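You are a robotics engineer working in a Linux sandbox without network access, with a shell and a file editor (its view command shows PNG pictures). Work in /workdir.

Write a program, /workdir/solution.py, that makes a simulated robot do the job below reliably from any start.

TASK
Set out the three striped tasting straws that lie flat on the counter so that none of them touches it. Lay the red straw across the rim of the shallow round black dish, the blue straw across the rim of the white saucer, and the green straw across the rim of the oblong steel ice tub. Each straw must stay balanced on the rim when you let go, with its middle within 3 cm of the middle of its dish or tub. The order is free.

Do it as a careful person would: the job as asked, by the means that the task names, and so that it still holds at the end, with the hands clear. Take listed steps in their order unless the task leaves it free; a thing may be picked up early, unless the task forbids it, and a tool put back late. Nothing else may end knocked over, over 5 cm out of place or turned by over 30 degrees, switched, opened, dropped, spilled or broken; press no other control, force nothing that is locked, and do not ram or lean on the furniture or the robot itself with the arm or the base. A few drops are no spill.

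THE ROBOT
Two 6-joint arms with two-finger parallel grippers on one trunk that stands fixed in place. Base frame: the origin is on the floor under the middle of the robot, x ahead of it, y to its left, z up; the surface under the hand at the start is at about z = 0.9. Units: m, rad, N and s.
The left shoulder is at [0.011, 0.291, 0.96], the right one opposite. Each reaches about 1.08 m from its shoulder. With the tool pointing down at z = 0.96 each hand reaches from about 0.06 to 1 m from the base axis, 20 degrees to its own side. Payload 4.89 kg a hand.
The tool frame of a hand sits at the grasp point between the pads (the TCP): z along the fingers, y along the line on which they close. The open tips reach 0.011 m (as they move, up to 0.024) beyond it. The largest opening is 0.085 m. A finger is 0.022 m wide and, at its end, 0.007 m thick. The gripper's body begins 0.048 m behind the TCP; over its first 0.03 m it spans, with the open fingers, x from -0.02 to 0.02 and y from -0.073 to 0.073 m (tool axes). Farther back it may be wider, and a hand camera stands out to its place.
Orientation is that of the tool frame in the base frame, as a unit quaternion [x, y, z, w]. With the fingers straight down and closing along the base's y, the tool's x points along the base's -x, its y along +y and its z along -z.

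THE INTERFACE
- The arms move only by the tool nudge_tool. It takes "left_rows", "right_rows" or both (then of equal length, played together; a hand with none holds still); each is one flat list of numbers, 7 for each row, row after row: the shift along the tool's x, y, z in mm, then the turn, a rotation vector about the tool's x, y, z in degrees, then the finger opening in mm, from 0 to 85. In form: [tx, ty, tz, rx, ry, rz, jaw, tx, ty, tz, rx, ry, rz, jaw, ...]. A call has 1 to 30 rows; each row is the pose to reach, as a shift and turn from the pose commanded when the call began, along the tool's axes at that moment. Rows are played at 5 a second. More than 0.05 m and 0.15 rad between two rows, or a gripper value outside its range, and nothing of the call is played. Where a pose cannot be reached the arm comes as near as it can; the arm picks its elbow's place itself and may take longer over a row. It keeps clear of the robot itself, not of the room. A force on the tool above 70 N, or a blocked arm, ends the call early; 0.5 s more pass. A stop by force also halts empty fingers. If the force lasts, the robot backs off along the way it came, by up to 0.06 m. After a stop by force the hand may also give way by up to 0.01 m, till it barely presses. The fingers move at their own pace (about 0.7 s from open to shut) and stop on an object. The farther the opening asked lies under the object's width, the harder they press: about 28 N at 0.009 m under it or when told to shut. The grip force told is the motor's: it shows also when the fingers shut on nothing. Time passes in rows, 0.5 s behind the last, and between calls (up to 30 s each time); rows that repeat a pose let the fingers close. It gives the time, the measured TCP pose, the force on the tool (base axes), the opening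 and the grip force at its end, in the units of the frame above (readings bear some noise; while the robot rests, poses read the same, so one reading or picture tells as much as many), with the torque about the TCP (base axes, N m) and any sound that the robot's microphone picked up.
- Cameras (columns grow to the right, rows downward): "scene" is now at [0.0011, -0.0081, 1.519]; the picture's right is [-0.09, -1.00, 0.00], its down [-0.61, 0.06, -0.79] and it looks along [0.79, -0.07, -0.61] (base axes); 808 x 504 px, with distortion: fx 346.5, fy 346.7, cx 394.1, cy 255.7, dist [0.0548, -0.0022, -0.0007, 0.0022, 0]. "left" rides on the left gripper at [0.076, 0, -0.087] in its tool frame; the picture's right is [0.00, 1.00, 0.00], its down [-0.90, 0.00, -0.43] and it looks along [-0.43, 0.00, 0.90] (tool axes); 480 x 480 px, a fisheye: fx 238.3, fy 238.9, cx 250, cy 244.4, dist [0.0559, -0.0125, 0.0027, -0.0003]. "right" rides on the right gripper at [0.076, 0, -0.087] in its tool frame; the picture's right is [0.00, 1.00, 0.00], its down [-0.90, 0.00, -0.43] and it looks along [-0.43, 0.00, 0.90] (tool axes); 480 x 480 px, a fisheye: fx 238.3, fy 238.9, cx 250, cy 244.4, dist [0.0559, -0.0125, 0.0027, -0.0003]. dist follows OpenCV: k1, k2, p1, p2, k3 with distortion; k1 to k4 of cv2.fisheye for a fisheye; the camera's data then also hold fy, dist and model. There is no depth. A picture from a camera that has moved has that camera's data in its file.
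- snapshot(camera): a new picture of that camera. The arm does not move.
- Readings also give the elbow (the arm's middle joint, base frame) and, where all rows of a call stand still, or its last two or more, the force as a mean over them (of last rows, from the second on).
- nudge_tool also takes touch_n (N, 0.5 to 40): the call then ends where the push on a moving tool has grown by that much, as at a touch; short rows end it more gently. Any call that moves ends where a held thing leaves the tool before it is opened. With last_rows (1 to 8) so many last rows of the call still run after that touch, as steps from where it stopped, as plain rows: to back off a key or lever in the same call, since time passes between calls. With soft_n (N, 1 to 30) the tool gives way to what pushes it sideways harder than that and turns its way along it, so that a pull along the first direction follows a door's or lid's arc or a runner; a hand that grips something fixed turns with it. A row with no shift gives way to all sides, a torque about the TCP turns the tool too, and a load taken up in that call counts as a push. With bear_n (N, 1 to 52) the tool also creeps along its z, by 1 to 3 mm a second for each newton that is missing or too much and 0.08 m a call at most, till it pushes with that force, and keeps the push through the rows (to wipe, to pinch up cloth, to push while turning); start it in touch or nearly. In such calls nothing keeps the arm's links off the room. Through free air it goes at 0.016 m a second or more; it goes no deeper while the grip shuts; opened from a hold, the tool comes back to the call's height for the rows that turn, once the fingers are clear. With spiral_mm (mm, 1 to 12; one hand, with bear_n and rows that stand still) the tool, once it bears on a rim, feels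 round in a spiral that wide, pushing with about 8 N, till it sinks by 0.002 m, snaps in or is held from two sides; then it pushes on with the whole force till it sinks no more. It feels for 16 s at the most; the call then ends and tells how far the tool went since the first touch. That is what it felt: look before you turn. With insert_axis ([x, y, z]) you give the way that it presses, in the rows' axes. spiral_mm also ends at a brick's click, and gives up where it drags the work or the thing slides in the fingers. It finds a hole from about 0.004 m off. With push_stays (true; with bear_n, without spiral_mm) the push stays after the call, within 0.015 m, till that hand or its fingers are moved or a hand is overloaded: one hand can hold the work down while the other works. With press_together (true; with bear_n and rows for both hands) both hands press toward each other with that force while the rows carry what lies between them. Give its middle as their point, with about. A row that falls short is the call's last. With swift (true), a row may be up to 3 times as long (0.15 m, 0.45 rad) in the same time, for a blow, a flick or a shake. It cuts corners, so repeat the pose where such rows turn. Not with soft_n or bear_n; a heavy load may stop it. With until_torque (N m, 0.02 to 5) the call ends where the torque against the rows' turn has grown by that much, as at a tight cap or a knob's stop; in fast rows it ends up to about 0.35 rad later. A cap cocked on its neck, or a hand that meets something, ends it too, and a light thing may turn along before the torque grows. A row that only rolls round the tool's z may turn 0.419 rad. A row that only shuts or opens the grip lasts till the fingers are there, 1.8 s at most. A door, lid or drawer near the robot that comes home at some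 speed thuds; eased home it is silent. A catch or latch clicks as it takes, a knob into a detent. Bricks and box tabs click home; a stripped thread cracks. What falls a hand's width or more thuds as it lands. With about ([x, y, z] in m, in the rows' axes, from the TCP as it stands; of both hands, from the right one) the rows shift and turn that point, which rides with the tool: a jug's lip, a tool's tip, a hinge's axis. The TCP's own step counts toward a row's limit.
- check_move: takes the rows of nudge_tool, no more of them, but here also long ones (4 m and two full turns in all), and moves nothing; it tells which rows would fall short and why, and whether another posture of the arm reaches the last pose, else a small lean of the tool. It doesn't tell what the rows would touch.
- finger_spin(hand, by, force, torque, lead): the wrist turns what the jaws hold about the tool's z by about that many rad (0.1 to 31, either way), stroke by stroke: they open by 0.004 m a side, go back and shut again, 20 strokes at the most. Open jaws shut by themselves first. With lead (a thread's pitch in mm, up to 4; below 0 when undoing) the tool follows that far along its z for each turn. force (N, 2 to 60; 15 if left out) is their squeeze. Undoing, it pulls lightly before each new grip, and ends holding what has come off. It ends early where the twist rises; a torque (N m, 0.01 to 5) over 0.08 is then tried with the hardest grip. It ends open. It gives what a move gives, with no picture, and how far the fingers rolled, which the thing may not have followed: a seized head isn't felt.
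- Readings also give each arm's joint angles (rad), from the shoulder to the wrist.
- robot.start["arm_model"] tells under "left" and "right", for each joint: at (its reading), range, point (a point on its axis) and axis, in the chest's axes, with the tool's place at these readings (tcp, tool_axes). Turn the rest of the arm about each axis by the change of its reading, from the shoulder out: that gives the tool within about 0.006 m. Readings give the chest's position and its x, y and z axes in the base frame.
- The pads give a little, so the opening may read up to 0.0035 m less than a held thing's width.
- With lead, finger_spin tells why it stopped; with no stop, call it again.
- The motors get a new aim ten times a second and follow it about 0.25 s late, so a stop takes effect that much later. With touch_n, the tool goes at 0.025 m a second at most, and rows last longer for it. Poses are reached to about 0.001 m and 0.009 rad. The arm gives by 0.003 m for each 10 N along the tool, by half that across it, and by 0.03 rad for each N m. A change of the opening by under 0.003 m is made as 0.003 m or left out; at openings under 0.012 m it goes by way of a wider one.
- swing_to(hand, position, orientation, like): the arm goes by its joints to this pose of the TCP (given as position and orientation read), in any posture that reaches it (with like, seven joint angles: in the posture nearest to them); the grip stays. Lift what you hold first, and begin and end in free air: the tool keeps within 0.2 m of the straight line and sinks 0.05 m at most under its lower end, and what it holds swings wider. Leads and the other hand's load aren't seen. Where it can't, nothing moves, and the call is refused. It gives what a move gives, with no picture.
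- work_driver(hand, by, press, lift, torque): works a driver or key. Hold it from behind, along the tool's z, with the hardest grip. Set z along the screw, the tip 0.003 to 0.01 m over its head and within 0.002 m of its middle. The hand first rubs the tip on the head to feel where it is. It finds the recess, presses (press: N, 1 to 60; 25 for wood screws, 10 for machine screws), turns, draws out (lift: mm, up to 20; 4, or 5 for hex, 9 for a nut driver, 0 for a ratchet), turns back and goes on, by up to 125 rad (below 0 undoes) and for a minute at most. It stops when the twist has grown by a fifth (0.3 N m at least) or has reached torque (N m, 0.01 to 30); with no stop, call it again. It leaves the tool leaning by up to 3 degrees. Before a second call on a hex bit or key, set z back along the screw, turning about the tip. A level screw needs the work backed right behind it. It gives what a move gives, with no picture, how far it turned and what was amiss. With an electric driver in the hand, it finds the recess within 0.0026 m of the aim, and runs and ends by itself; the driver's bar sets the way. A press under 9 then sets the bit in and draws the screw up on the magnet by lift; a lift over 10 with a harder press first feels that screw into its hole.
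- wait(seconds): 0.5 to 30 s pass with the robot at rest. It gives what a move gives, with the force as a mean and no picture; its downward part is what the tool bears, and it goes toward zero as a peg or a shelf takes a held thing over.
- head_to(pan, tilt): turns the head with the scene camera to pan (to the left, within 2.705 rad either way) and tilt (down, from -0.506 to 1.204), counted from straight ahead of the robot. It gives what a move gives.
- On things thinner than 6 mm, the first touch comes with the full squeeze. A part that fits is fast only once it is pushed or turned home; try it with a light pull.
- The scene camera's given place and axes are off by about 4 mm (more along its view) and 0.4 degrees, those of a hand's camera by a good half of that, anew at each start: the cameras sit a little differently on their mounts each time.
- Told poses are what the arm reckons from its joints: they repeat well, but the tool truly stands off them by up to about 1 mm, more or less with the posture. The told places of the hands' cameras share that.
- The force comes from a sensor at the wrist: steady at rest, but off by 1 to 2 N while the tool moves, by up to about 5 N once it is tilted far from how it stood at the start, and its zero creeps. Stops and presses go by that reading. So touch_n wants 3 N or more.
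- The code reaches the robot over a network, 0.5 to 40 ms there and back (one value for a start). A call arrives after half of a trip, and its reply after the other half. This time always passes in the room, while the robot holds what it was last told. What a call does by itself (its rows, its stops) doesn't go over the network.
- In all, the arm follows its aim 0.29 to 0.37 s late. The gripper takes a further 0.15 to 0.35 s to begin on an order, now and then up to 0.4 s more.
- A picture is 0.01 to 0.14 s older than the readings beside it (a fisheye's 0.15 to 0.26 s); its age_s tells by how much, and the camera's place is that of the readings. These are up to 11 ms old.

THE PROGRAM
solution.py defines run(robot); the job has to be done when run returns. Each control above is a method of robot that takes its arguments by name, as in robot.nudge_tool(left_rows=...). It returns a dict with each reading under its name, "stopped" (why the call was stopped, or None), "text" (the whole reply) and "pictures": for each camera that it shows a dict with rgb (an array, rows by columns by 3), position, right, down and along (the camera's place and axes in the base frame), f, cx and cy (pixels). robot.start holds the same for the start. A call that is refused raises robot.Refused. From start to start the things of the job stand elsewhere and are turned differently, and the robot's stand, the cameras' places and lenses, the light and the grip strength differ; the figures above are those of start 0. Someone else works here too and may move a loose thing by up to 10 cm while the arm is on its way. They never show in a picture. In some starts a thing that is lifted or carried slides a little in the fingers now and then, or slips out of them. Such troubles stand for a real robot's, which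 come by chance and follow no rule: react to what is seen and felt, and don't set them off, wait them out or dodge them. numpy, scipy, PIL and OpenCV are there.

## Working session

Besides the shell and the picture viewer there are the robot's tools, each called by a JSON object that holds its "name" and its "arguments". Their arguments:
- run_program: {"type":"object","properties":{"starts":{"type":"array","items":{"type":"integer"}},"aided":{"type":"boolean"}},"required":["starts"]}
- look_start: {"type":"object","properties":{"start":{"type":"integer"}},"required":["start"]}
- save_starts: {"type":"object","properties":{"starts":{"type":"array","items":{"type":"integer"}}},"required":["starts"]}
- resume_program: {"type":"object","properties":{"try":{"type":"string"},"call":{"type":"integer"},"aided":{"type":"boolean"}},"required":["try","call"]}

Start 0 reads:
time: 0.0
left_position: [0.458, 0.1252, 1.1937]
left_orientation: [0.0, 1.0, 0.0, 0.0]
left_contact_force: [0.0, 0.0, 0.0]
left_wrist_torque: [0.0, 0.0, 0.0]
left_grip_width: 0.0852
left_grasp_force: 0.0
left_joint angles: [0.363, -0.028, 0.0, 1.468, 1.44, 1.571, 0.363]
left_elbow: [0.0471, 0.4181, 1.385]
right_position: [0.5174, -0.216, 1.1416]
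right_orientation: [0.0, 1.0, 0.0, 0.001]
right_contact_force: [0.0, 0.0, 0.0]
right_wrist_torque: [0.0, 0.0, 0.0]
right_grip_width: 0.0852
right_grasp_force: 0.0
right_joint angles: [0.148, -0.023, 0.0, 1.597, 1.574, 1.571, 0.148]
right_elbow: [0.049, -0.415, 1.3851]
chest position: [-0.0001, -0.0002, 0.96]
chest axes: [[1.0, -0.0002, 0.0], [0.0002, 1.0, 0.0], [0.0, 0.0, 1.0]]
head pan, tilt: [-0.093, 0.658]
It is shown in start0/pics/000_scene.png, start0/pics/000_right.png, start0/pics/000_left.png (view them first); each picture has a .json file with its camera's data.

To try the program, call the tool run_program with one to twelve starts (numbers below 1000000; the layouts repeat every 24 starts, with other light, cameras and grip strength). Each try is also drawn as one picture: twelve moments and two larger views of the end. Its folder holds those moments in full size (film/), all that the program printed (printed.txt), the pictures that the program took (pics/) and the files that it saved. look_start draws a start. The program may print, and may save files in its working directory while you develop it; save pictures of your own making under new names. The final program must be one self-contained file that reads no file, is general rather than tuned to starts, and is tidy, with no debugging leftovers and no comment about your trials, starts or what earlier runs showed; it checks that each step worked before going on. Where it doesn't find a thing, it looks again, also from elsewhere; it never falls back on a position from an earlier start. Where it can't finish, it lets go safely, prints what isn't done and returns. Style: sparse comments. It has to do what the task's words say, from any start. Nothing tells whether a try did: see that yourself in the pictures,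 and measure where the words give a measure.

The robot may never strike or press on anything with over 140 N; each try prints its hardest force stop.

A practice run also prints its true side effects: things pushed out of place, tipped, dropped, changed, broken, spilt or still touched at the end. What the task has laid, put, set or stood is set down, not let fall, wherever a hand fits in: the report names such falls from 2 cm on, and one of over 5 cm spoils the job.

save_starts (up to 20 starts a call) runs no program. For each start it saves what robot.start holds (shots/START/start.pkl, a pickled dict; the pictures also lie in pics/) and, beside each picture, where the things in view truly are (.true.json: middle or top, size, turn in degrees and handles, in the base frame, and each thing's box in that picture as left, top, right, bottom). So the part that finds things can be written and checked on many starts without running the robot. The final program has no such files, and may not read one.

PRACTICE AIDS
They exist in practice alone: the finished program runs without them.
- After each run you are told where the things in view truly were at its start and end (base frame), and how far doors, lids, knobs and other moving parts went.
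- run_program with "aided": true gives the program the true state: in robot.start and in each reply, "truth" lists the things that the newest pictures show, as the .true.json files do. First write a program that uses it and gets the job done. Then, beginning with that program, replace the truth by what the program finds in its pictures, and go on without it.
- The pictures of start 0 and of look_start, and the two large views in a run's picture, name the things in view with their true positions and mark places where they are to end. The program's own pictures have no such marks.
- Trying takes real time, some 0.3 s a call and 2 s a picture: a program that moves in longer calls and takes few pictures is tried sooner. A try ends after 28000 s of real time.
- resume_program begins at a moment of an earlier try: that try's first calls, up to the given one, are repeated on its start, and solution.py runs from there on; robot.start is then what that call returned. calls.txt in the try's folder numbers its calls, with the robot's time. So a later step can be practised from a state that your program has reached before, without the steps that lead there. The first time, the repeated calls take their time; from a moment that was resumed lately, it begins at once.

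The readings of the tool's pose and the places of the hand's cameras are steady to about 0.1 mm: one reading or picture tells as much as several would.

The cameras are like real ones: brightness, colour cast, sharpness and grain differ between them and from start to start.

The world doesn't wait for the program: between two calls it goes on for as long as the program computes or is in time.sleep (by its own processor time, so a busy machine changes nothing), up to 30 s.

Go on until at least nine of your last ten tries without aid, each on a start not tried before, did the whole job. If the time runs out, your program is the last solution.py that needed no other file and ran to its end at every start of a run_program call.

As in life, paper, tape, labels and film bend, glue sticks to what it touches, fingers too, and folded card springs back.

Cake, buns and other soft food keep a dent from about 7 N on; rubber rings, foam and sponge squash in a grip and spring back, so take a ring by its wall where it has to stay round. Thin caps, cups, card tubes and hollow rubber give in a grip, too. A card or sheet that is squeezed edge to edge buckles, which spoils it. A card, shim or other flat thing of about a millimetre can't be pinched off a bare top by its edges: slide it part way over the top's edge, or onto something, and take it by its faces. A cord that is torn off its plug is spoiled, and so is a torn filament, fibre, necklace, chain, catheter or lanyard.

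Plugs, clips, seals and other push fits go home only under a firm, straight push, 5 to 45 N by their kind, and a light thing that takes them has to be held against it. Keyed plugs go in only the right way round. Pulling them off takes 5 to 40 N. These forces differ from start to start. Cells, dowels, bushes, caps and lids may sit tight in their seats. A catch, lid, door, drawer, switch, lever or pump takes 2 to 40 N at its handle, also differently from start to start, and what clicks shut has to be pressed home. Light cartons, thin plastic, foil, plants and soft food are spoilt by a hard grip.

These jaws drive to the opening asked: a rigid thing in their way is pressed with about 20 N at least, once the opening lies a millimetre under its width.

```bash
cd /workdir; ls -laR . | head -50; cat start0/pics/*.json; nproc; free -g; python3 -c "import cv2, scipy, numpy; print(cv2.__version__, scipy.__version__, numpy.__version__)"; pip list 2>/dev/null
```

```text
.:
total 16
drwxr-xr-x  4 agent agent 4096 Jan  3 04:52 .
drwxr-xr-x 22 root  root  4096 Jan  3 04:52 ..
drwxr-xr-x  2 agent agent 4096 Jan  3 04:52 pics
drwxr-xr-x  3 agent agent 4096 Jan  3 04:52 start0

./pics:
total 8
drwxr-xr-x 2 agent agent 4096 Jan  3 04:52 .
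drwxr-xr-x 4 agent agent 4096 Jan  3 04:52 ..

./start0:
total 12
drwxr-xr-x 3 agent agent 4096 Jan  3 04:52 .
drwxr-xr-x 4 agent agent 4096 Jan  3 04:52 ..
drwxr-xr-x 2 agent agent 4096 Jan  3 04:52 pics

./start0/pics:
total 1384
drwxr-xr-x 2 agent agent   4096 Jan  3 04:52 .
drwxr-xr-x 3 agent agent   4096 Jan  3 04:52 ..
-rw-r--r-- 1 agent agent    272 Jan  1  1970 000_left.json
-rw-r--r-- 1 agent agent 347713 Jan  1  1970 000_left.png
-rw-r--r-- 1 agent agent    271 Jan  1  1970 000_right.json
-rw-r--r-- 1 agent agent 294132 Jan  1  1970 000_right.png
-rw-r--r-- 1 agent agent    277 Jan  1  1970 000_scene.json
-rw-r--r-- 1 agent agent 751827 Jan  1  1970 000_scene.png
{"position": [0.3828, 0.1251, 1.2809], "right": [0.0003, 1.0, 0.0003], "down": [0.9029, -0.0004, 0.4299], "along": [0.4299, 0.0001, -0.9029], "f": 238.3, "cx": 250.0, "cy": 244.4, "fy": 238.9, "dist": [0.0559, -0.0125, 0.0027, -0.0003], "model": "fisheye", "age_s": 0.215}{"position": [0.4412, -0.215, 1.2288], "right": [0.0003, 1.0, -0.0008], "down": [0.9024, 0.0001, 0.431], "along": [0.431, -0.0008, -0.9024], "f": 238.3, "cx": 250.0, "cy": 244.4, "fy": 238.9, "dist": [0.0559, -0.0125, 0.0027, -0.0003], "model": "fisheye", "age_s": 0.177}{"position": [0.0011, -0.0081, 1.519], "right": [-0.0931, -0.9957, 0.0], "down": [-0.6086, 0.0569, -0.7914], "along": [0.788, -0.0737, -0.6113], "f": 346.5, "cx": 394.1, "cy": 255.7, "fy": 346.7, "dist": [0.0548, -0.0022, -0.0007, 0.0022, 0], "model": "radial", "age_s": 0.021}2
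               total        used        free      shared  buff/cache   available
Mem:               3           0           3           0           0           3
Swap:              0           0           0
4.12.0 1.16.1 2.3.5
```

View /workdir/start0/pics/000_scene.png

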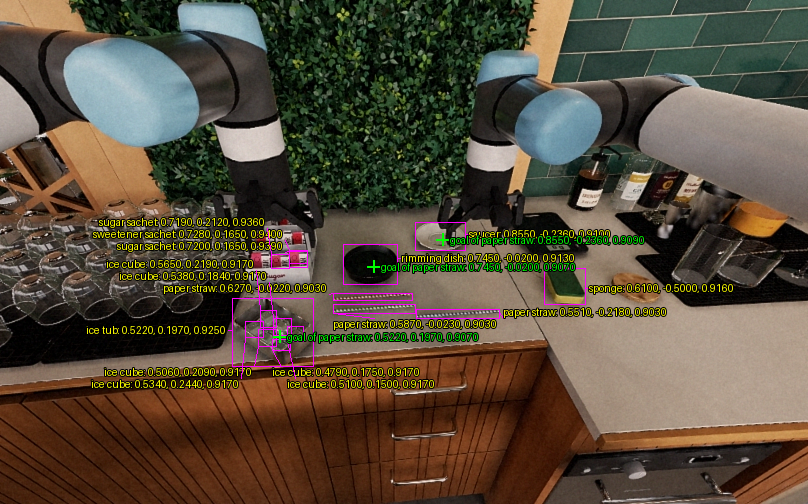

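View /workdir/start0/pics/000_right.png

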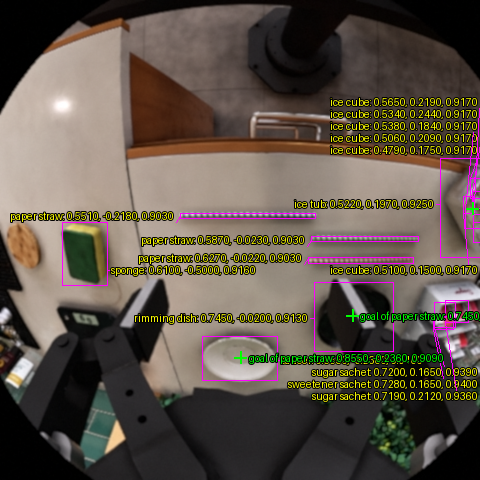

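View /workdir/start0/pics/000_left.png

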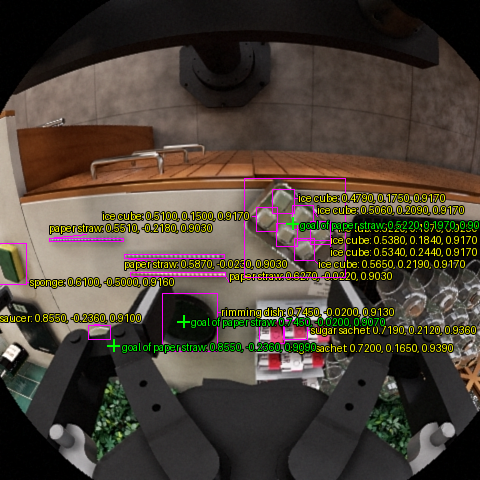

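{"name": "save_starts", "arguments": {"starts": [0,1,2,3,4,5,6,7,8,9,10,11,12,13,14,15,16,17,18,19]}}

```text
shots/0: start.pkl, pics/000_scene.true.json, pics/000_right.true.json, pics/000_left.true.json
shots/1: start.pkl, pics/000_scene.true.json, pics/000_right.true.json, pics/000_left.true.json
shots/2: start.pkl, pics/000_scene.true.json, pics/000_right.true.json, pics/000_left.true.json
shots/3: start.pkl, pics/000_scene.true.json, pics/000_right.true.json, pics/000_left.true.json
shots/4: start.pkl, pics/000_scene.true.json, pics/000_right.true.json, pics/000_left.true.json
shots/5: start.pkl, pics/000_scene.true.json, pics/000_right.true.json, pics/000_left.true.json
shots/6: start.pkl, pics/000_scene.true.json, pics/000_right.true.json, pics/000_left.true.json
shots/7: start.pkl, pics/000_scene.true.json, pics/000_right.true.json, pics/000_left.true.json
shots/8: start.pkl, pics/000_scene.true.json, pics/000_right.true.json, pics/000_left.true.json
shots/9: start.pkl, pics/000_scene.true.json, pics/000_right.true.json, pics/000_left.true.json
shots/10: start.pkl, pics/000_scene.true.json, pics/000_right.true.json, pics/000_left.true.json
shots/11: start.pkl, pics/000_scene.true.json, pics/000_right.true.json, pics/000_left.true.json
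shots/12: start.pkl, pics/000_scene.true.json, pics/000_right.true.json, pics/000_left.true.json
shots/13: start.pkl, pics/000_scene.true.json, pics/000_right.true.json, pics/000_left.true.json
shots/14: start.pkl, pics/000_scene.true.json, pics/000_right.true.json, pics/000_left.true.json
shots/15: start.pkl, pics/000_scene.true.json, pics/000_right.true.json, pics/000_left.true.json
shots/16: start.pkl, pics/000_scene.true.json, pics/000_right.true.json, pics/000_left.true.json
shots/17: start.pkl, pics/000_scene.true.json, pics/000_right.true.json, pics/000_left.true.json
shots/18: start.pkl, pics/000_scene.true.json, pics/000_right.true.json, pics/000_left.true.json
shots/19: start.pkl, pics/000_scene.true.json, pics/000_right.true.json, pics/000_left.true.json
```

```bash
cd /workdir; ls -R shots/0; cat shots/0/pics/*scene.true.json; python3 -c "
import pickle
d=pickle.load(open('shots/0/start.pkl','rb'))
for k,v in d.items():
    if k!='pictures': print(repr(k),v)
for k,v in d['pictures'].items(): print(k,{a:(b if a!='rgb' else b.shape) for a,b in v.items()})
"
```

```text
shots/0:
pics
start.pkl

shots/0/pics:
000_left.json
000_left.png
000_left.true.json
000_right.json
000_right.png
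000_right.true.json
000_scene.json
000_scene.png
000_scene.true.json
{"time_s": 0.0, "things": [{"name": "paper straw", "centre": [0.627, -0.022, 0.903], "size": [0.197, 0.006, 0.006], "yaw": -90.0, "tilt": 0, "foot_top_z": [0.9, 0.906], "box": [333, 293, 412, 300]}, {"name": "rimming dish", "centre": [0.745, -0.02, 0.913], "size": [0.148, 0.144, 0.026], "yaw": 20.0, "tilt": 0, "foot_top_z": [0.9, 0.926], "box": [343, 244, 397, 284]}, {"name": "paper straw", "centre": [0.551, -0.218, 0.903], "size": [0.197, 0.006, 0.006], "yaw": -90.0, "tilt": 0, "foot_top_z": [0.9, 0.906], "box": [416, 309, 499, 318]}, {"name": "saucer", "centre": [0.855, -0.236, 0.91], "size": [0.15, 0.148, 0.02], "yaw": 115.0, "tilt": 0, "foot_top_z": [0.9, 0.92], "box": [415, 222, 465, 250]}, {"name": "paper straw", "centre": [0.587, -0.023, 0.903], "size": [0.197, 0.006, 0.006], "yaw": -90.0, "tilt": 0, "foot_top_z": [0.9, 0.906], "box": [333, 304, 415, 313]}, {"name": "ice tub", "centre": [0.522, 0.197, 0.925], "size": [0.15, 0.09, 0.05], "yaw": 51.0, "tilt": 0, "foot_top_z": [0.9, 0.95], "box": [232, 298, 313, 366]}, {"name": "ice cube", "centre": [0.479, 0.175, 0.917], "size": [0.026, 0.026, 0.026], "yaw": 59.0, "tilt": 0, "foot_top_z": [0.904, 0.93], "box": [272, 339, 290, 350]}, {"name": "ice cube", "centre": [0.51, 0.15, 0.917], "size": [0.026, 0.026, 0.026], "yaw": 51.0, "tilt": 0, "foot_top_z": [0.904, 0.93], "box": [287, 326, 303, 341]}, {"name": "ice cube", "centre": [0.506, 0.209, 0.917], "size": [0.026, 0.026, 0.026], "yaw": 54.0, "tilt": 0, "foot_top_z": [0.904, 0.93], "box": [258, 329, 276, 346]}, {"name": "ice cube", "centre": [0.538, 0.184, 0.917], "size": [0.026, 0.026, 0.026], "yaw": 62.0, "tilt": 0, "foot_top_z": [0.904, 0.93], "box": [273, 318, 291, 335]}, {"name": "ice cube", "centre":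 [0.534, 0.244, 0.917], "size": [0.026, 0.026, 0.026], "yaw": 39.0, "tilt": 0, "foot_top_z": [0.904, 0.93], "box": [245, 321, 263, 337]}, {"name": "ice cube", "centre": [0.565, 0.219, 0.917], "size": [0.026, 0.026, 0.026], "yaw": 37.0, "tilt": 0, "foot_top_z": [0.904, 0.93], "box": [260, 310, 276, 327]}, {"name": "sugar sachet", "centre": [0.72, 0.165, 0.939], "corners": [[0.737, 0.144, 0.973], [0.737, 0.186, 0.973], [0.701, 0.186, 0.905], [0.702, 0.144, 0.905]], "top_z": 0.973, "box": [289, 251, 307, 267]}, {"name": "sweetener sachet", "centre": [0.728, 0.165, 0.94], "corners": [[0.74, 0.144, 0.975], [0.74, 0.186, 0.975], [0.716, 0.186, 0.905], [0.716, 0.144, 0.905]], "top_z": 0.975, "box": [289, 250, 307, 263]}, {"name": "sponge", "centre": [0.61, -0.5, 0.916], "corners": [[0.659, -0.478, 0.903], [0.571, -0.463, 0.903], [0.561, -0.522, 0.917], [0.649, -0.537, 0.929]], "top_z": 0.932, "box": [544, 268, 585, 304]}, {"name": "sugar sachet", "centre": [0.719, 0.212, 0.936], "corners": [[0.736, 0.191, 0.967], [0.736, 0.233, 0.967], [0.702, 0.233, 0.905], [0.702, 0.191, 0.905]], "top_z": 0.967, "box": [271, 254, 289, 268]}]}'stopped' None
'text' time: 0.0
left_position: [0.458, 0.1252, 1.1937]
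left_orientation: [0.0, 1.0, 0.0, 0.0]
left_contact_force: [0.0, 0.0, 0.0]
left_wrist_torque: [0.0, 0.0, 0.0]
left_grip_width: 0.0852
left_grasp_force: 0.0
left_joint angles: [0.363, -0.028, 0.0, 1.468, 1.44, 1.571, 0.363]
left_elbow: [0.0471, 0.4181, 1.385]
right_position: [0.5174, -0.216, 1.1416]
right_orientation: [0.0, 1.0, 0.0, 0.001]
right_contact_force: [0.0, 0.0, 0.0]
right_wrist_torque: [0.0, 0.0, 0.0]
right_grip_width: 0.0852
right_grasp_force: 0.0
right_joint angles: [0.148, -0.023, 0.0, 1.597, 1.574, 1.571, 0.148]
right_elbow: [0.049, -0.415, 1.3851]
chest position: [-0.0001, -0.0002, 0.96]
chest axes: [[1.0, -0.0002, 0.0], [0.0002, 1.0, 0.0], [0.0, 0.0, 1.0]]
head pan, tilt: [-0.093, 0.658]
'time' 0.0
'left_position' [0.458, 0.1252, 1.1937]
'left_orientation' [0.0, 1.0, 0.0, 0.0]
'left_contact_force' [0.0, 0.0, 0.0]
'left_wrist_torque' [0.0, 0.0, 0.0]
'left_grip_width' 0.0852
'left_grasp_force' 0.0
'left_joint angles' [0.363, -0.028, 0.0, 1.468, 1.44, 1.571, 0.363]
'left_elbow' [0.0471, 0.4181, 1.385]
'right_position' [0.5174, -0.216, 1.1416]
'right_orientation' [0.0, 1.0, 0.0, 0.001]
'right_contact_force' [0.0, 0.0, 0.0]
'right_wrist_torque' [0.0, 0.0, 0.0]
'right_grip_width' 0.0852
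'right_grasp_force' 0.0
'right_joint angles' [0.148, -0.023, 0.0, 1.597, 1.574, 1.571, 0.148]
'right_elbow' [0.049, -0.415, 1.3851]
'chest position' [-0.0001, -0.0002, 0.96]
'chest axes' [[1.0, -0.0002, 0.0], [0.0002, 1.0, 0.0], [0.0, 0.0, 1.0]]
'head pan, tilt' [-0.093, 0.658]
'arm_model' {'left': {'at': [0.36355, -0.02775, 0.0, 1.46817, 1.4399, 1.57132, 0.36355], 'range': [[-2.96706, 2.96706], [-1.65806, 1.95477], [0.0, 0.0], [0.03491, 2.86234], [-1.15192, 4.76475], [-2.96706, 2.96706], [-3.05433, 3.05433]], 'point': [[0.06, 0.42, 0.0], [0.0109, 0.291, 0.0], [0.0109, 0.291, 0.0], [0.0465, 0.4176, 0.4248], [0.4098, 0.2794, 0.4758], [0.3646, 0.1607, 0.4758], [0.458, 0.1252, 0.3758]], 'axis': [[0.0, 0.0, -1.0], [0.3556, 0.9346, 0.0], [0.0, 0.0, 0.0], [0.3556, 0.9346, 0.0], [-0.3556, -0.9346, 0.0], [0.9346, -0.3556, -0.0005], [0.0003, -0.0006, 1.0]], 'slides': [False, False, False, False, False, False, False], 'tcp': [0.458, 0.1253, 0.2337], 'tool_axes': [[-1.0, 0.0001, 0.0003], [0.0001, 1.0, 0.0006], [-0.0003, 0.0006, -1.0]]}, 'right': {'at': [0.14905, -0.02234, 0.0, 1.59645, 1.57481, 1.57115, 0.14905], 'range': [[-2.96706, 2.96706], [-1.65806, 1.95477], [0.0, 0.0], [0.03491, 2.86234], [-1.15192, 4.76475], [-2.96706, 2.96706], [-3.05433, 3.05433]], 'point': [[0.06, -0.42, 0.0], [0.0395, -0.2835, 0.0], [0.0395, -0.2835, 0.0], [0.0495, -0.4145, 0.4249], [0.4372, -0.3563, 0.4236], [0.4183, -0.2307, 0.4236], [0.5173, -0.2159, 0.3237]], 'axis': [[0.0, 0.0, 1.0], [-0.1485, 0.9889, 0.0], [0.0, 0.0, 0.0], [-0.1485, 0.9889, 0.0], [0.1485, -0.9889, 0.0], [-0.9889, -0.1485, -0.0009], [0.0009, -0.0003, -1.0]], 'slides': [False, False, False, False, False, False, False], 'tcp': [0.5174, -0.2159, 0.1817], 'tool_axes': [[-1.0, 0.0, -0.0009], [0.0, 1.0, -0.0003], [0.0009, -0.0003, -1.0]]}}
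scene {'position': array([ 1.100e-03, -8.100e-03,  1.519e+00]), 'right': array([-0.0931, -0.9957,  0.    ]), 'down': array([-0.6086,  0.0569, -0.7914]), 'along': array([ 0.788 , -0.0737, -0.6113]), 'f': 346.5, 'cx': 394.1, 'cy': 255.7, 'fy': 346.7, 'dist': array([ 0.0548, -0.0022, -0.0007,  0.0022,  0.    ]), 'model': 'radial', 'age_s': 0.021, 'rgb': (504, 808, 3)}
right {'position': array([ 0.4412, -0.215 ,  1.2288]), 'right': array([ 3.e-04,  1.e+00, -8.e-04]), 'down': array([9.024e-01, 1.000e-04, 4.310e-01]), 'along': array([ 4.310e-01, -8.000e-04, -9.024e-01]), 'f': 238.3, 'cx': 250.0, 'cy': 244.4, 'fy': 238.9, 'dist': array([ 0.0559, -0.0125,  0.0027, -0.0003]), 'model': 'fisheye', 'age_s': 0.177, 'rgb': (480, 480, 3)}
left {'position': array([0.3828, 0.1251, 1.2809]), 'right': array([3.e-04, 1.e+00, 3.e-04]), 'down': array([ 9.029e-01, -4.000e-04,  4.299e-01]), 'along': array([ 4.299e-01,  1.000e-04, -9.029e-01]), 'f': 238.3, 'cx': 250.0, 'cy': 244.4, 'fy': 238.9, 'dist': array([ 0.0559, -0.0125,  0.0027, -0.0003]), 'model': 'fisheye', 'age_s': 0.215, 'rgb': (480, 480, 3)}
```

```bash
cd /workdir; mkdir -p dev; cat > dev/lay.py <<'E'
import json,pickle,glob,numpy as np
for s in range(20):
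    d=pickle.load(open(f'shots/{s}/start.pkl','rb'))
    T={}
    for c in ['scene','left','right']:
        for t in json.load(open(f'shots/{s}/pics/000_{c}.true.json'))['things']:
            T.setdefault((t['name'],tuple(t['centre'])),[t,[]])[1].append(c[0])
    print('---',s,d['left_position'],d['right_position'],d['left_orientation'],d['head pan, tilt'],d['chest position'], d['pictures']['scene']['position'],d['pictures']['scene']['f'])
    for k in sorted(T):
        t,c=T[k]
        if t['name'] in('ice cube',) or 'sachet' in t['name']: continue
        print('   ',t['name'],t['centre'],t.get('size'),t.get('yaw'),t.get('foot_top_z',t.get('top_z')),''.join(c))
    print('    cubes',[T[k][0]['foot_top_z'][1] for k in T if k[0]=='ice cube'], 'sachets',[(k[1][:2]) for k in T if 'sachet' in k[0]][:1])
E
python3 dev/lay.py
```

```text
--- 0 [0.458, 0.1252, 1.1937] [0.5174, -0.216, 1.1416] [0.0, 1.0, 0.0, 0.0] [-0.093, 0.658] [-0.0001, -0.0002, 0.96] [ 1.100e-03 -8.100e-03  1.519e+00] 346.5
    ice tub [0.522, 0.197, 0.925] [0.15, 0.09, 0.05] 51.0 [0.9, 0.95] slr
    paper straw [0.551, -0.218, 0.903] [0.197, 0.006, 0.006] -90.0 [0.9, 0.906] slr
    paper straw [0.587, -0.023, 0.903] [0.197, 0.006, 0.006] -90.0 [0.9, 0.906] slr
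    paper straw [0.627, -0.022, 0.903] [0.197, 0.006, 0.006] -90.0 [0.9, 0.906] slr
    rimming dish [0.745, -0.02, 0.913] [0.148, 0.144, 0.026] 20.0 [0.9, 0.926] slr
    saucer [0.855, -0.236, 0.91] [0.15, 0.148, 0.02] 115.0 [0.9, 0.92] slr
    sponge [0.61, -0.5, 0.916] None None 0.932 slr
    cubes [0.93, 0.93, 0.93, 0.93, 0.93, 0.93] sachets [(0.72, 0.165)]
--- 1 [0.539, 0.1542, 1.14] [0.6085, -0.3428, 1.1591] [0.0, 1.0, 0.0, 0.0] [0.051, 0.627] [-0.0, -0.0, 0.96] [0.0024 0.0046 1.5217] 410.6
    ice tub [0.582, 0.233, 0.925] [0.15, 0.09, 0.05] -162.0 [0.9, 0.95] slr
    paper straw [0.531, 0.027, 0.903] [0.197, 0.006, 0.006] -90.0 [0.9, 0.906] slr
    paper straw [0.638, -0.234, 0.903] [0.197, 0.006, 0.006] -90.0 [0.9, 0.906] slr
    paper straw [0.676, -0.253, 0.903] [0.197, 0.006, 0.006] -90.0 [0.9, 0.906] slr
    rimming dish [0.799, 0.013, 0.913] [0.148, 0.144, 0.026] 173.0 [0.9, 0.926] slr
    saucer [0.933, -0.22, 0.91] [0.15, 0.148, 0.02] 82.0 [0.9, 0.92] slr
    sponge [0.66, -0.45, 0.916] None None 0.932 slr
    cubes [0.93, 0.93, 0.93, 0.93, 0.93, 0.93] sachets [(0.77, 0.215)]
--- 2 [0.4709, 0.0563, 1.1331] [0.5938, -0.4209, 1.1441] [0.0, 1.0, 0.0, 0.0] [-0.122, 0.667] [0.0001, -0.0, 0.9599] [ 5.0000e-04 -1.0600e-02  1.5181e+00] 405.3
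    ice tub [0.545, 0.231, 0.925] [0.15, 0.09, 0.05] -156.0 [0.9, 0.95] slr
    kitchen scale tare button [0.764, -0.615, 0.919] None None None slr
    paper straw [0.489, -0.32, 0.903] [0.197, 0.006, 0.006] -90.0 [0.9, 0.906] slr
    paper straw [0.509, -0.184, 0.903] [0.197, 0.006, 0.006] -90.0 [0.9, 0.906] slr
    paper straw [0.55, -0.207, 0.903] [0.197, 0.006, 0.006] -90.0 [0.9, 0.906] slr
    rimming dish [0.66, -0.261, 0.913] [0.148, 0.144, 0.026] 4.0 [0.9, 0.926] slr
    saucer [0.922, -0.299, 0.91] [0.15, 0.148, 0.02] -146.0 [0.9, 0.92] slr
    sponge [0.61, -0.5, 0.916] None None 0.932 slr
    cubes [0.93, 0.93, 0.93, 0.93, 0.93, 0.93] sachets [(0.72, 0.165)]
--- 3 [0.6122, 0.25, 1.1228] [0.5324, -0.2799, 1.1246] [0.0, 1.0, 0.0, 0.0] [0.134, 0.627] [-0.0, -0.0, 0.96] [0.0018 0.0118 1.5218] 330.9
    ice tub [0.476, 0.265, 0.925] [0.15, 0.09, 0.05] 112.0 [0.9, 0.95] slr
    paper straw [0.447, -0.074, 0.903] [0.197, 0.006, 0.006] -90.0 [0.9, 0.906] slr
    paper straw [0.539, -0.115, 0.903] [0.197, 0.006, 0.006] -90.0 [0.9, 0.906] slr
    paper straw [0.581, -0.089, 0.903] [0.197, 0.006, 0.006] -90.0 [0.9, 0.906] slr
    rimming dish [0.707, 0.056, 0.913] [0.148, 0.144, 0.026] -3.0 [0.9, 0.926] slr
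    saucer [0.816, -0.155, 0.91] [0.15, 0.148, 0.02] 116.0 [0.9, 0.92] slr
    cubes [] sachets [(0.67, 0.265)]
--- 4 [0.5586, 0.2458, 1.1164] [0.4533, -0.1405, 1.1973] [0.0, 1.0, 0.0, 0.001] [0.194, 0.677] [-0.0, 0.0001, 0.96] [-8.0000e-04  1.6700e-02  1.5173e+00] 294.5
    ice tub [0.591, 0.223, 0.925] [0.15, 0.09, 0.05] -60.0 [0.9, 0.95] slr
    paper straw [0.492, 0.104, 0.903] [0.197, 0.006, 0.006] -90.0 [0.9, 0.906] slr
    paper straw [0.548, -0.149, 0.903] [0.197, 0.006, 0.006] -90.0 [0.9, 0.906] slr
    paper straw [0.608, -0.09, 0.903] [0.197, 0.006, 0.006] -90.0 [0.9, 0.906] slr
    rimming dish [0.798, 0.077, 0.913] [0.148, 0.144, 0.026] -66.0 [0.9, 0.926] slr
    saucer [0.75, -0.128, 0.91] [0.15, 0.148, 0.02] 107.0 [0.9, 0.92] slr
    cubes [0.93, 0.93, 0.93, 0.93, 0.93, 0.93] sachets [(0.72, 0.265)]
--- 5 [0.539, 0.1549, 1.1308] [0.5307, -0.3103, 1.179] [0.0, 1.0, 0.0, 0.0] [0.07, 0.602] [0.0002, -0.0, 0.9599] [0.0031 0.0062 1.524 ] 391.2
    ice tub [0.515, 0.163, 0.925] [0.15, 0.09, 0.05] 101.0 [0.9, 0.95] slr
    paper straw [0.498, -0.121, 0.903] [0.197, 0.006, 0.006] -90.0 [0.9, 0.906] slr
    paper straw [0.62, -0.066, 0.903] [0.197, 0.006, 0.006] -90.0 [0.9, 0.906] slr
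    paper straw [0.648, -0.302, 0.903] [0.197, 0.006, 0.006] -90.0 [0.9, 0.906] slr
    rimming dish [0.868, -0.062, 0.913] [0.148, 0.144, 0.026] -79.0 [0.9, 0.926] slr
    saucer [0.866, -0.266, 0.91] [0.15, 0.148, 0.02] -149.0 [0.9, 0.92] slr
    cubes [0.93, 0.93, 0.93, 0.93, 0.93, 0.93] sachets [(0.72, 0.165)]
--- 6 [0.4549, 0.1336, 1.2119] [0.5913, -0.4136, 1.1208] [0.0, 1.0, 0.001, 0.0] [-0.093, 0.757] [-0.0, -0.0, 0.96] [-0.0029 -0.0076  1.5105] 359.2
    coaster [0.6, -0.68, 0.903] [0.1, 0.1, 0.006] -90.0 [0.9, 0.906] slr
    coaster [0.6, -0.68, 0.909] [0.1, 0.1, 0.006] -70.0 [0.906, 0.912] slr
    ice tub [0.58, 0.108, 0.925] [0.15, 0.09, 0.05] 71.0 [0.9, 0.95] slr
    kitchen scale tare button [0.764, -0.615, 0.919] None None None slr
    paper straw [0.498, -0.128, 0.903] [0.197, 0.006, 0.006] -90.0 [0.9, 0.906] slr
    paper straw [0.577, -0.131, 0.903] [0.197, 0.006, 0.006] -90.0 [0.9, 0.906] slr
    paper straw [0.631, -0.118, 0.903] [0.197, 0.006, 0.006] -90.0 [0.9, 0.906] slr
    rimming dish [0.851, -0.009, 0.913] [0.148, 0.144, 0.026] -88.0 [0.9, 0.926] slr
    saucer [0.808, -0.319, 0.91] [0.15, 0.148, 0.02] -69.0 [0.9, 0.92] slr
    sponge [0.61, -0.5, 0.916] None None 0.932 slr
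    cubes [0.93, 0.93, 0.93, 0.93, 0.93, 0.93] sachets []
--- 7 [0.5699, 0.1871, 1.1351] [0.5025, -0.2485, 1.1932] [0.0, 1.0, -0.001, 0.0] [0.138, 0.635] [0.0001, 0.0002, 0.9599] [1.400e-03 1.220e-02 1.521e+00] 398.5
    ice tub [0.535, 0.272, 0.925] [0.15, 0.09, 0.05] 147.0 [0.9, 0.95] slr
    paper straw [0.486, -0.103, 0.903] [0.197, 0.006, 0.006] -90.0 [0.9, 0.906] slr
    paper straw [0.567, -0.107, 0.903] [0.197, 0.006, 0.006] -90.0 [0.9, 0.906] slr
    paper straw [0.602, -0.139, 0.903] [0.197, 0.006, 0.006] -90.0 [0.9, 0.906] slr
    rimming dish [0.755, 0.025, 0.913] [0.148, 0.144, 0.026] -110.0 [0.9, 0.926] slr
    saucer [0.932, -0.203, 0.91] [0.15, 0.148, 0.02] 142.0 [0.9, 0.92] slr
    cubes [0.93, 0.93, 0.93, 0.93, 0.93, 0.93] sachets [(0.72, 0.265)]
--- 8 [0.5716, 0.1908, 1.1078] [0.5264, -0.1914, 1.1103] [0.0, 1.0, 0.0, 0.0] [-0.096, 0.876] [0.0, -0.0, 0.9599] [-0.0087 -0.0074  1.501 ] 317.2
    ice tub [0.464, 0.247, 0.925] [0.15, 0.09, 0.05] 115.0 [0.9, 0.95] slr
    paper straw [0.431, 0.041, 0.903] [0.197, 0.006, 0.006] -90.0 [0.9, 0.906] slr
    paper straw [0.488, -0.2, 0.903] [0.197, 0.006, 0.006] -90.0 [0.9, 0.906] slr
    paper straw [0.561, -0.038, 0.903] [0.197, 0.006, 0.006] -90.0 [0.9, 0.906] slr
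    rimming dish [0.761, 0.01, 0.913] [0.148, 0.144, 0.026] 49.0 [0.9, 0.926] slr
    saucer [0.712, -0.199, 0.91] [0.15, 0.148, 0.02] 175.0 [0.9, 0.92] slr
    cubes [0.93, 0.93, 0.93, 0.93] sachets [(0.67, 0.215)]
--- 9 [0.4726, 0.0372, 1.1501] [0.4735, -0.2999, 1.2062] [-0.001, 1.0, -0.002, -0.002] [-0.29, 0.693] [0.0001, 0.0, 0.96] [-0.0034 -0.0246  1.5159] 402.8
    ice tub [0.578, 0.159, 0.925] [0.15, 0.09, 0.05] 1.0 [0.9, 0.95] slr
    paper straw [0.484, -0.156, 0.903] [0.197, 0.006, 0.006] -90.0 [0.9, 0.906] slr
    paper straw [0.556, -0.248, 0.903] [0.197, 0.006, 0.006] -90.0 [0.9, 0.906] slr
    paper straw [0.574, -0.205, 0.903] [0.197, 0.006, 0.006] -90.0 [0.9, 0.906] slr
    rimming dish [0.775, -0.099, 0.913] [0.148, 0.144, 0.026] 81.0 [0.9, 0.926] slr
    saucer [0.886, -0.316, 0.91] [0.15, 0.148, 0.02] -18.0 [0.9, 0.92] slr
    cubes [0.93, 0.93, 0.93, 0.93, 0.93, 0.93] sachets [(0.72, 0.165)]
--- 10 [0.5417, 0.1442, 1.1068] [0.4802, -0.2875, 1.1974] [0.0, 1.0, 0.0, 0.0] [-0.059, 0.803] [0.0, -0.0001, 0.9601] [-0.0048 -0.0048  1.5067] 332.9
    ice tub [0.526, 0.232, 0.925] [0.15, 0.09, 0.05] 104.0 [0.9, 0.95] slr
    paper straw [0.437, -0.017, 0.903] [0.197, 0.006, 0.006] -90.0 [0.9, 0.906] slr
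    paper straw [0.575, -0.097, 0.903] [0.197, 0.006, 0.006] -90.0 [0.9, 0.906] slr
    paper straw [0.637, -0.115, 0.903] [0.197, 0.006, 0.006] -90.0 [0.9, 0.906] slr
    rimming dish [0.791, 0.012, 0.913] [0.148, 0.144, 0.026] -111.0 [0.9, 0.926] slr
    saucer [0.739, -0.264, 0.91] [0.15, 0.148, 0.02] -2.0 [0.9, 0.92] slr
    cubes [0.93, 0.93, 0.93, 0.93, 0.93, 0.93] sachets [(0.67, 0.215)]
--- 11 [0.4606, 0.1118, 1.165] [0.6232, -0.4371, 1.1197] [0.0, 1.0, -0.002, -0.001] [0.045, 0.752] [0.0001, 0.0, 0.96] [-0.0024  0.0038  1.5109] 380.4
    coaster [0.6, -0.63, 0.903] [0.1, 0.1, 0.006] -90.0 [0.9, 0.906] slr
    coaster [0.6, -0.63, 0.909] [0.1, 0.1, 0.006] -70.0 [0.906, 0.912] slr
    ice tub [0.523, 0.143, 0.925] [0.15, 0.09, 0.05] 153.0 [0.9, 0.95] slr
    kitchen scale tare button [0.764, -0.565, 0.919] None None None slr
    paper straw [0.484, -0.117, 0.903] [0.197, 0.006, 0.006] -90.0 [0.9, 0.906] slr
    paper straw [0.512, -0.132, 0.903] [0.197, 0.006, 0.006] -90.0 [0.9, 0.906] slr
    paper straw [0.592, -0.268, 0.903] [0.197, 0.006, 0.006] -90.0 [0.9, 0.906] slr
    rimming dish [0.831, 0.069, 0.913] [0.148, 0.144, 0.026] -163.0 [0.9, 0.926] slr
    saucer [0.757, -0.261, 0.91] [0.15, 0.148, 0.02] 134.0 [0.9, 0.92] slr
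    sponge [0.61, -0.45, 0.916] None None 0.932 slr
    cubes [0.93, 0.93, 0.93, 0.93, 0.93, 0.93] sachets []
--- 12 [0.5497, 0.1085, 1.1115] [0.483, -0.2846, 1.1951] [0.0, 1.0, 0.0, 0.0] [-0.084, 0.588] [-0.0, 0.0002, 0.9598] [ 0.0035 -0.0076  1.5253] 305.9
    ice tub [0.555, 0.104, 0.925] [0.15, 0.09, 0.05] -146.0 [0.9, 0.95] slr
    paper straw [0.51, -0.126, 0.903] [0.197, 0.006, 0.006] -90.0 [0.9, 0.906] slr
    paper straw [0.547, -0.08, 0.903] [0.197, 0.006, 0.006] -90.0 [0.9, 0.906] slr
    paper straw [0.721, -0.024, 0.903] [0.197, 0.006, 0.006] -90.0 [0.9, 0.906] slr
    rimming dish [0.921, -0.182, 0.913] [0.148, 0.144, 0.026] -99.0 [0.9, 0.926] slr
    saucer [0.716, -0.301, 0.91] [0.15, 0.148, 0.02] 159.0 [0.9, 0.92] slr
    cubes [0.93, 0.93, 0.93, 0.93, 0.93, 0.93] sachets [(0.72, 0.165)]
--- 13 [0.4603, 0.1163, 1.1719] [0.6082, -0.3971, 1.1415] [0.0, 1.0, 0.0, 0.0] [-0.164, 0.627] [0.0001, 0.0001, 0.9601] [ 1.3000e-03 -1.4400e-02  1.5217e+00] 397.8
    ice tub [0.576, 0.179, 0.925] [0.15, 0.09, 0.05] 7.0 [0.9, 0.95] slr
    kitchen scale tare button [0.764, -0.615, 0.919] None None None slr
    paper straw [0.504, -0.057, 0.903] [0.197, 0.006, 0.006] -90.0 [0.9, 0.906] slr
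    paper straw [0.525, -0.246, 0.903] [0.197, 0.006, 0.006] -90.0 [0.9, 0.906] slr
    paper straw [0.626, -0.036, 0.903] [0.197, 0.006, 0.006] -90.0 [0.9, 0.906] slr
    rimming dish [0.777, -0.008, 0.913] [0.148, 0.144, 0.026] -22.0 [0.9, 0.926] slr
    saucer [0.682, -0.288, 0.91] [0.15, 0.148, 0.02] -179.0 [0.9, 0.92] slr
    sponge [0.61, -0.5, 0.916] None None 0.932 slr
    cubes [0.93, 0.93, 0.93, 0.93, 0.93, 0.93] sachets [(0.72, 0.165)]
--- 14 [0.5138, 0.2223, 1.211] [0.4986, -0.2557, 1.1848] [-0.001, 1.0, 0.0, 0.0] [-0.077, 0.724] [0.0001, -0.0001, 0.9601] [-1.3000e-03 -6.6000e-03  1.5133e+00] 332.0
    ice tub [0.591, 0.229, 0.925] [0.15, 0.09, 0.05] -174.0 [0.9, 0.95] slr
    paper straw [0.492, 0.082, 0.903] [0.197, 0.006, 0.006] -90.0 [0.9, 0.906] slr
    paper straw [0.553, 0.031, 0.903] [0.197, 0.006, 0.006] -90.0 [0.9, 0.906] slr
    paper straw [0.638, -0.214, 0.903] [0.197, 0.006, 0.006] -90.0 [0.9, 0.906] slr
    rimming dish [0.854, 0.116, 0.913] [0.148, 0.144, 0.026] 165.0 [0.9, 0.926] slr
    saucer [0.768, -0.152, 0.91] [0.15, 0.148, 0.02] -109.0 [0.9, 0.92] slr
    sponge [0.61, -0.4, 0.916] None None 0.932 slr
    cubes [0.93, 0.93, 0.93, 0.93, 0.93, 0.93] sachets [(0.72, 0.265)]
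--- 15 [0.527, 0.1909, 1.1222] [0.5105, -0.2312, 1.2015] [0.0, 1.0, 0.0, 0.0] [0.15, 0.85] [0.0001, -0.0001, 0.96] [-0.0079  0.0119  1.5029] 373.6
    ice tub [0.588, 0.198, 0.925] [0.15, 0.09, 0.05] -4.0 [0.9, 0.95] slr
    paper straw [0.633, 0.009, 0.903] [0.197, 0.006, 0.006] -90.0 [0.9, 0.906] slr
    paper straw [0.663, -0.219, 0.903] [0.197, 0.006, 0.006] -90.0 [0.9, 0.906] slr
    paper straw [0.687, -0.139, 0.903] [0.197, 0.006, 0.006] -90.0 [0.9, 0.906] slr
    receipt [0.712, 0.323, 0.901] None None 0.901 slr
    rimming dish [0.831, 0.038, 0.913] [0.148, 0.144, 0.026] -176.0 [0.9, 0.926] slr
    saucer [0.862, -0.182, 0.91] [0.15, 0.148, 0.02] 28.0 [0.9, 0.92] slr
    cubes [0.93, 0.93, 0.93, 0.93, 0.93, 0.93] sachets [(0.77, 0.215)]
--- 16 [0.5224, 0.2032, 1.2108] [0.5339, -0.1714, 1.1857] [0.0, 1.0, 0.0, 0.0] [0.319, 0.838] [0.0002, 0.0, 0.96] [-0.0104  0.025   1.5039] 342.0
    ice tub [0.496, 0.274, 0.925] [0.15, 0.09, 0.05] 94.0 [0.9, 0.95] slr
    paper straw [0.483, -0.114, 0.903] [0.197, 0.006, 0.006] -90.0 [0.9, 0.906] slr
    paper straw [0.554, -0.063, 0.903] [0.197, 0.006, 0.006] -90.0 [0.9, 0.906] slr
    paper straw [0.66, 0.068, 0.903] [0.197, 0.006, 0.006] -90.0 [0.9, 0.906] slr
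    rimming dish [0.818, 0.079, 0.913] [0.148, 0.144, 0.026] -15.0 [0.9, 0.926] slr
    saucer [0.901, -0.152, 0.91] [0.15, 0.148, 0.02] -8.0 [0.9, 0.92] slr
    cubes [0.93, 0.93, 0.93, 0.93, 0.93, 0.93] sachets [(0.72, 0.265)]
--- 17 [0.4451, 0.1633, 1.2098] [0.5047, -0.2418, 1.1262] [0.0, 1.0, 0.0, 0.0] [0.005, 0.644] [-0.0001, -0.0, 0.96] [2.0000e-03 5.0000e-04 1.5203e+00] 416.5
    ice tub [0.542, 0.235, 0.925] [0.15, 0.09, 0.05] 156.0 [0.9, 0.95] slr
    paper straw [0.484, -0.035, 0.903] [0.197, 0.006, 0.006] -90.0 [0.9, 0.906] slr
    paper straw [0.52, -0.06, 0.903] [0.197, 0.006, 0.006] -90.0 [0.9, 0.906] slr
    paper straw [0.588, -0.023, 0.903] [0.197, 0.006, 0.006] -90.0 [0.9, 0.906] slr
    rimming dish [0.833, 0.05, 0.913] [0.148, 0.144, 0.026] -97.0 [0.9, 0.926] slr
    saucer [0.85, -0.243, 0.91] [0.15, 0.148, 0.02] 163.0 [0.9, 0.92] slr
    sponge [0.61, -0.45, 0.916] None None 0.932 slr
    cubes [0.93, 0.93, 0.93, 0.93, 0.93, 0.93] sachets [(0.72, 0.215)]
--- 18 [0.528, 0.1868, 1.191] [0.505, -0.2425, 1.1605] [0.001, 1.0, 0.0, -0.001] [-0.059, 0.688] [0.0001, -0.0, 0.9599] [ 2.0000e-04 -5.1000e-03  1.5164e+00] 373.3
    ice tub [0.469, 0.247, 0.925] [0.15, 0.09, 0.05] -90.0 [0.9, 0.95] slr
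    paper straw [0.437, -0.161, 0.903] [0.197, 0.006, 0.006] -90.0 [0.9, 0.906] slr
    paper straw [0.462, -0.006, 0.903] [0.197, 0.006, 0.006] -90.0 [0.9, 0.906] slr
    paper straw [0.529, 0.023, 0.903] [0.197, 0.006, 0.006] -90.0 [0.9, 0.906] slr
    rimming dish [0.705, 0.006, 0.913] [0.148, 0.144, 0.026] -83.0 [0.9, 0.926] slr
    saucer [0.601, -0.236, 0.91] [0.15, 0.148, 0.02] 16.0 [0.9, 0.92] slr
    cubes [0.93, 0.93, 0.93, 0.93, 0.93, 0.93] sachets [(0.67, 0.215)]
--- 19 [0.5258, 0.1938, 1.1911] [0.5192, -0.2101, 1.1182] [0.001, 1.0, 0.0, -0.001] [0.017, 0.876] [0.0001, -0.0001, 0.9601] [-8.4000e-03  1.3000e-03  1.5009e+00] 334.2
    ice tub [0.491, 0.258, 0.925] [0.15, 0.09, 0.05] 131.0 [0.9, 0.95] slr
    paper straw [0.487, -0.088, 0.903] [0.197, 0.006, 0.006] -90.0 [0.9, 0.906] slr
    paper straw [0.517, -0.167, 0.903] [0.197, 0.006, 0.006] -90.0 [0.9, 0.906] slr
    paper straw [0.555, 0.059, 0.903] [0.197, 0.006, 0.006] -90.0 [0.9, 0.906] slr
    rimming dish [0.809, 0.003, 0.913] [0.148, 0.144, 0.026] 145.0 [0.9, 0.926] slr
    saucer [0.679, -0.25, 0.91] [0.15, 0.148, 0.02] 48.0 [0.9, 0.92] slr
    cubes [0.93, 0.93, 0.93, 0.93, 0.93, 0.93] sachets [(0.67, 0.215)]
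```

```bash
cd /workdir; cat > dev/mont.py <<'E'
import pickle,numpy as np,cv2,sys
for g in range(5):
    ims=[pickle.load(open(f'shots/{s}/start.pkl','rb'))['pictures']['scene']['rgb'] for s in range(g*4,g*4+4)]
    m=np.vstack([np.hstack(ims[:2]),np.hstack(ims[2:])])
    cv2.imwrite(f'dev/m{g}.png',m[...,::-1])
E
python3 dev/mont.py
```

```text
(no output)
```

View /workdir/dev/m0.png

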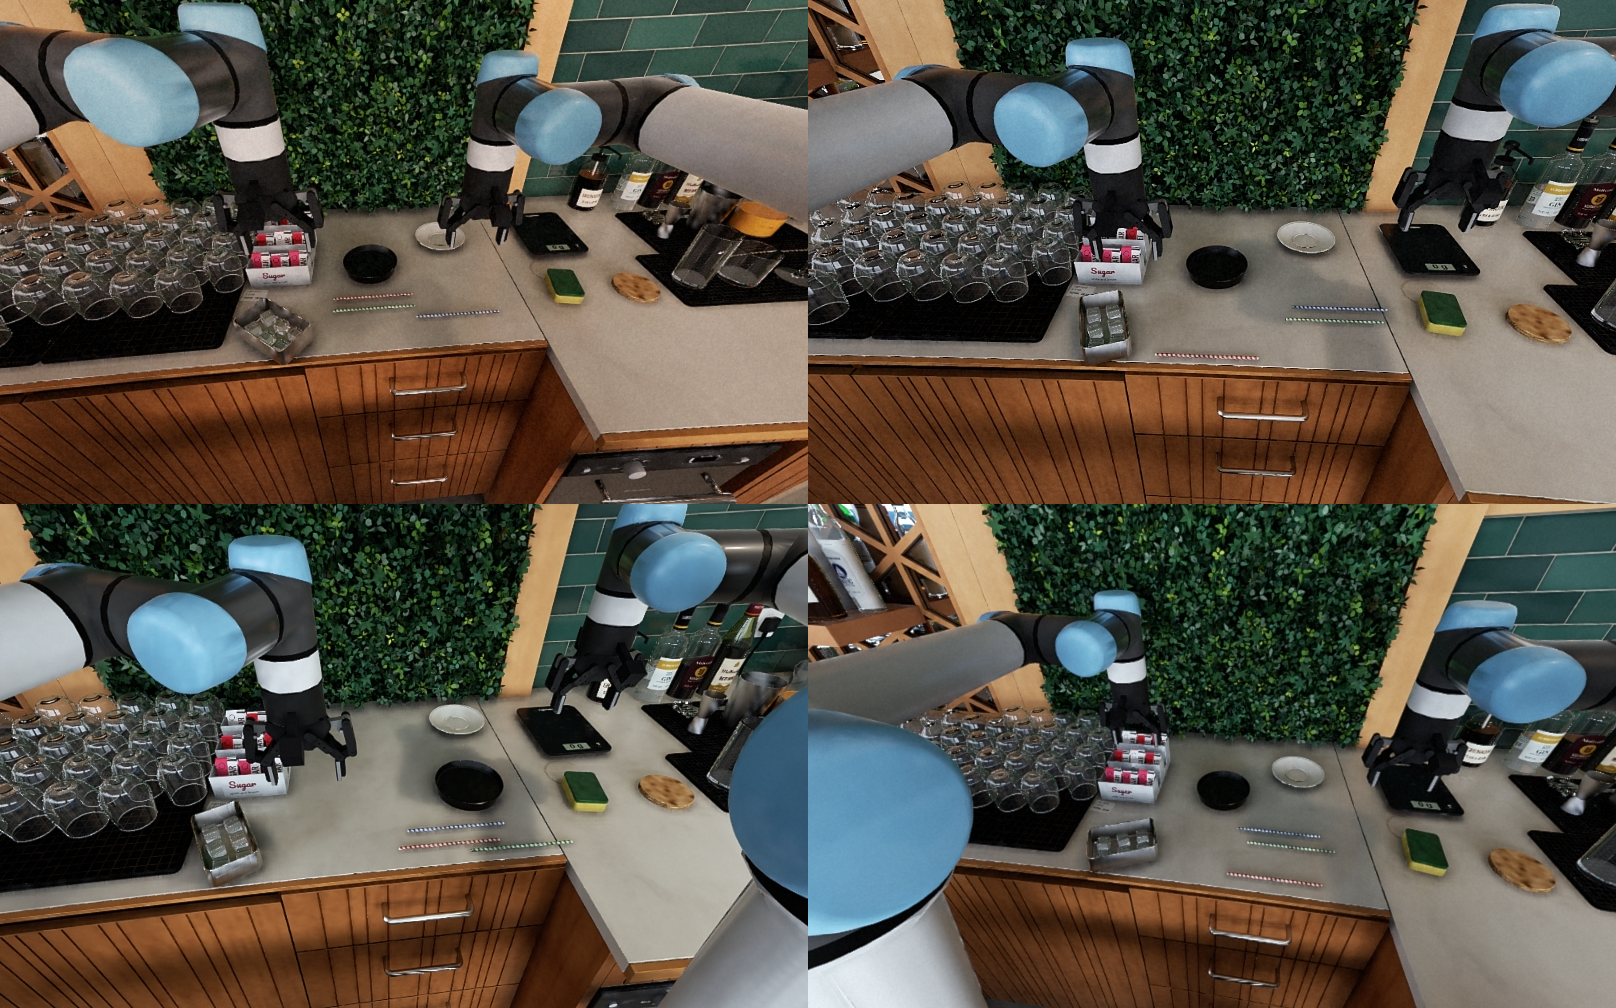

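```bash
cd /workdir; cat > dev/mont2.py <<'E'
import pickle,numpy as np,cv2,sys
rows=[]
for c in ['left','right']:
    rows.append(np.hstack([pickle.load(open(f'shots/{s}/start.pkl','rb'))['pictures'][c]['rgb'] for s in [0,9,12,15]]))
cv2.imwrite('dev/h.png',np.vstack(rows)[...,::-1])
E
python3 dev/mont2.py
cat > dev/cam.py <<'E'
import numpy as np,cv2
def project(p,P):
    d=np.asarray(P,float)-p['position']
    x,y,z=d@np.asarray(p['right']),d@np.asarray(p['down']),d@np.asarray(p['along'])
    k=p['dist']
    if p['model']=='fisheye':
        r=np.hypot(x,y)+1e-12; t=np.arctan2(r,z); t2=t*t
        s=t*(1+t2*(k[0]+t2*(k[1]+t2*(k[2]+t2*k[3]))))/r
        u,v=x*s,y*s
    else:
        z=np.maximum(z,1e-3);x=x/z;y=y/z;r2=x*x+y*y
        s=1+r2*(k[0]+r2*(k[1]+r2*k[4]))
        u=x*s+2*k[2]*x*y+k[3]*(r2+2*x*x); v=y*s+k[2]*(r2+2*y*y)+2*k[3]*x*y
    return np.stack([p['cx']+p['f']*u,p['cy']+p['fy']*v],-1)
def ortho(p,z,x0=0.3,x1=1.1,y0=-0.6,y1=0.5,res=0.002):
    X,Y=np.meshgrid(np.arange(x1,x0,-res),np.arange(y1,y0,-res),indexing='ij')
    uv=project(p,np.stack([X,Y,X*0+z],-1)).astype(np.float32)
    return cv2.remap(p['rgb'],uv[...,0],uv[...,1],cv2.INTER_LINEAR)
E
cat > dev/o.py <<'E'
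import pickle,numpy as np,cv2
from cam import *
ims=[ortho(pickle.load(open(f'shots/{s}/start.pkl','rb'))['pictures']['scene'],0.905,res=0.0025) for s in range(4,20)]
cv2.imwrite('dev/o.png',np.vstack([np.hstack(ims[i:i+4]) for i in range(0,16,4)])[...,::-1])
E
python3 dev/o.py
```

```text
(no output)
```

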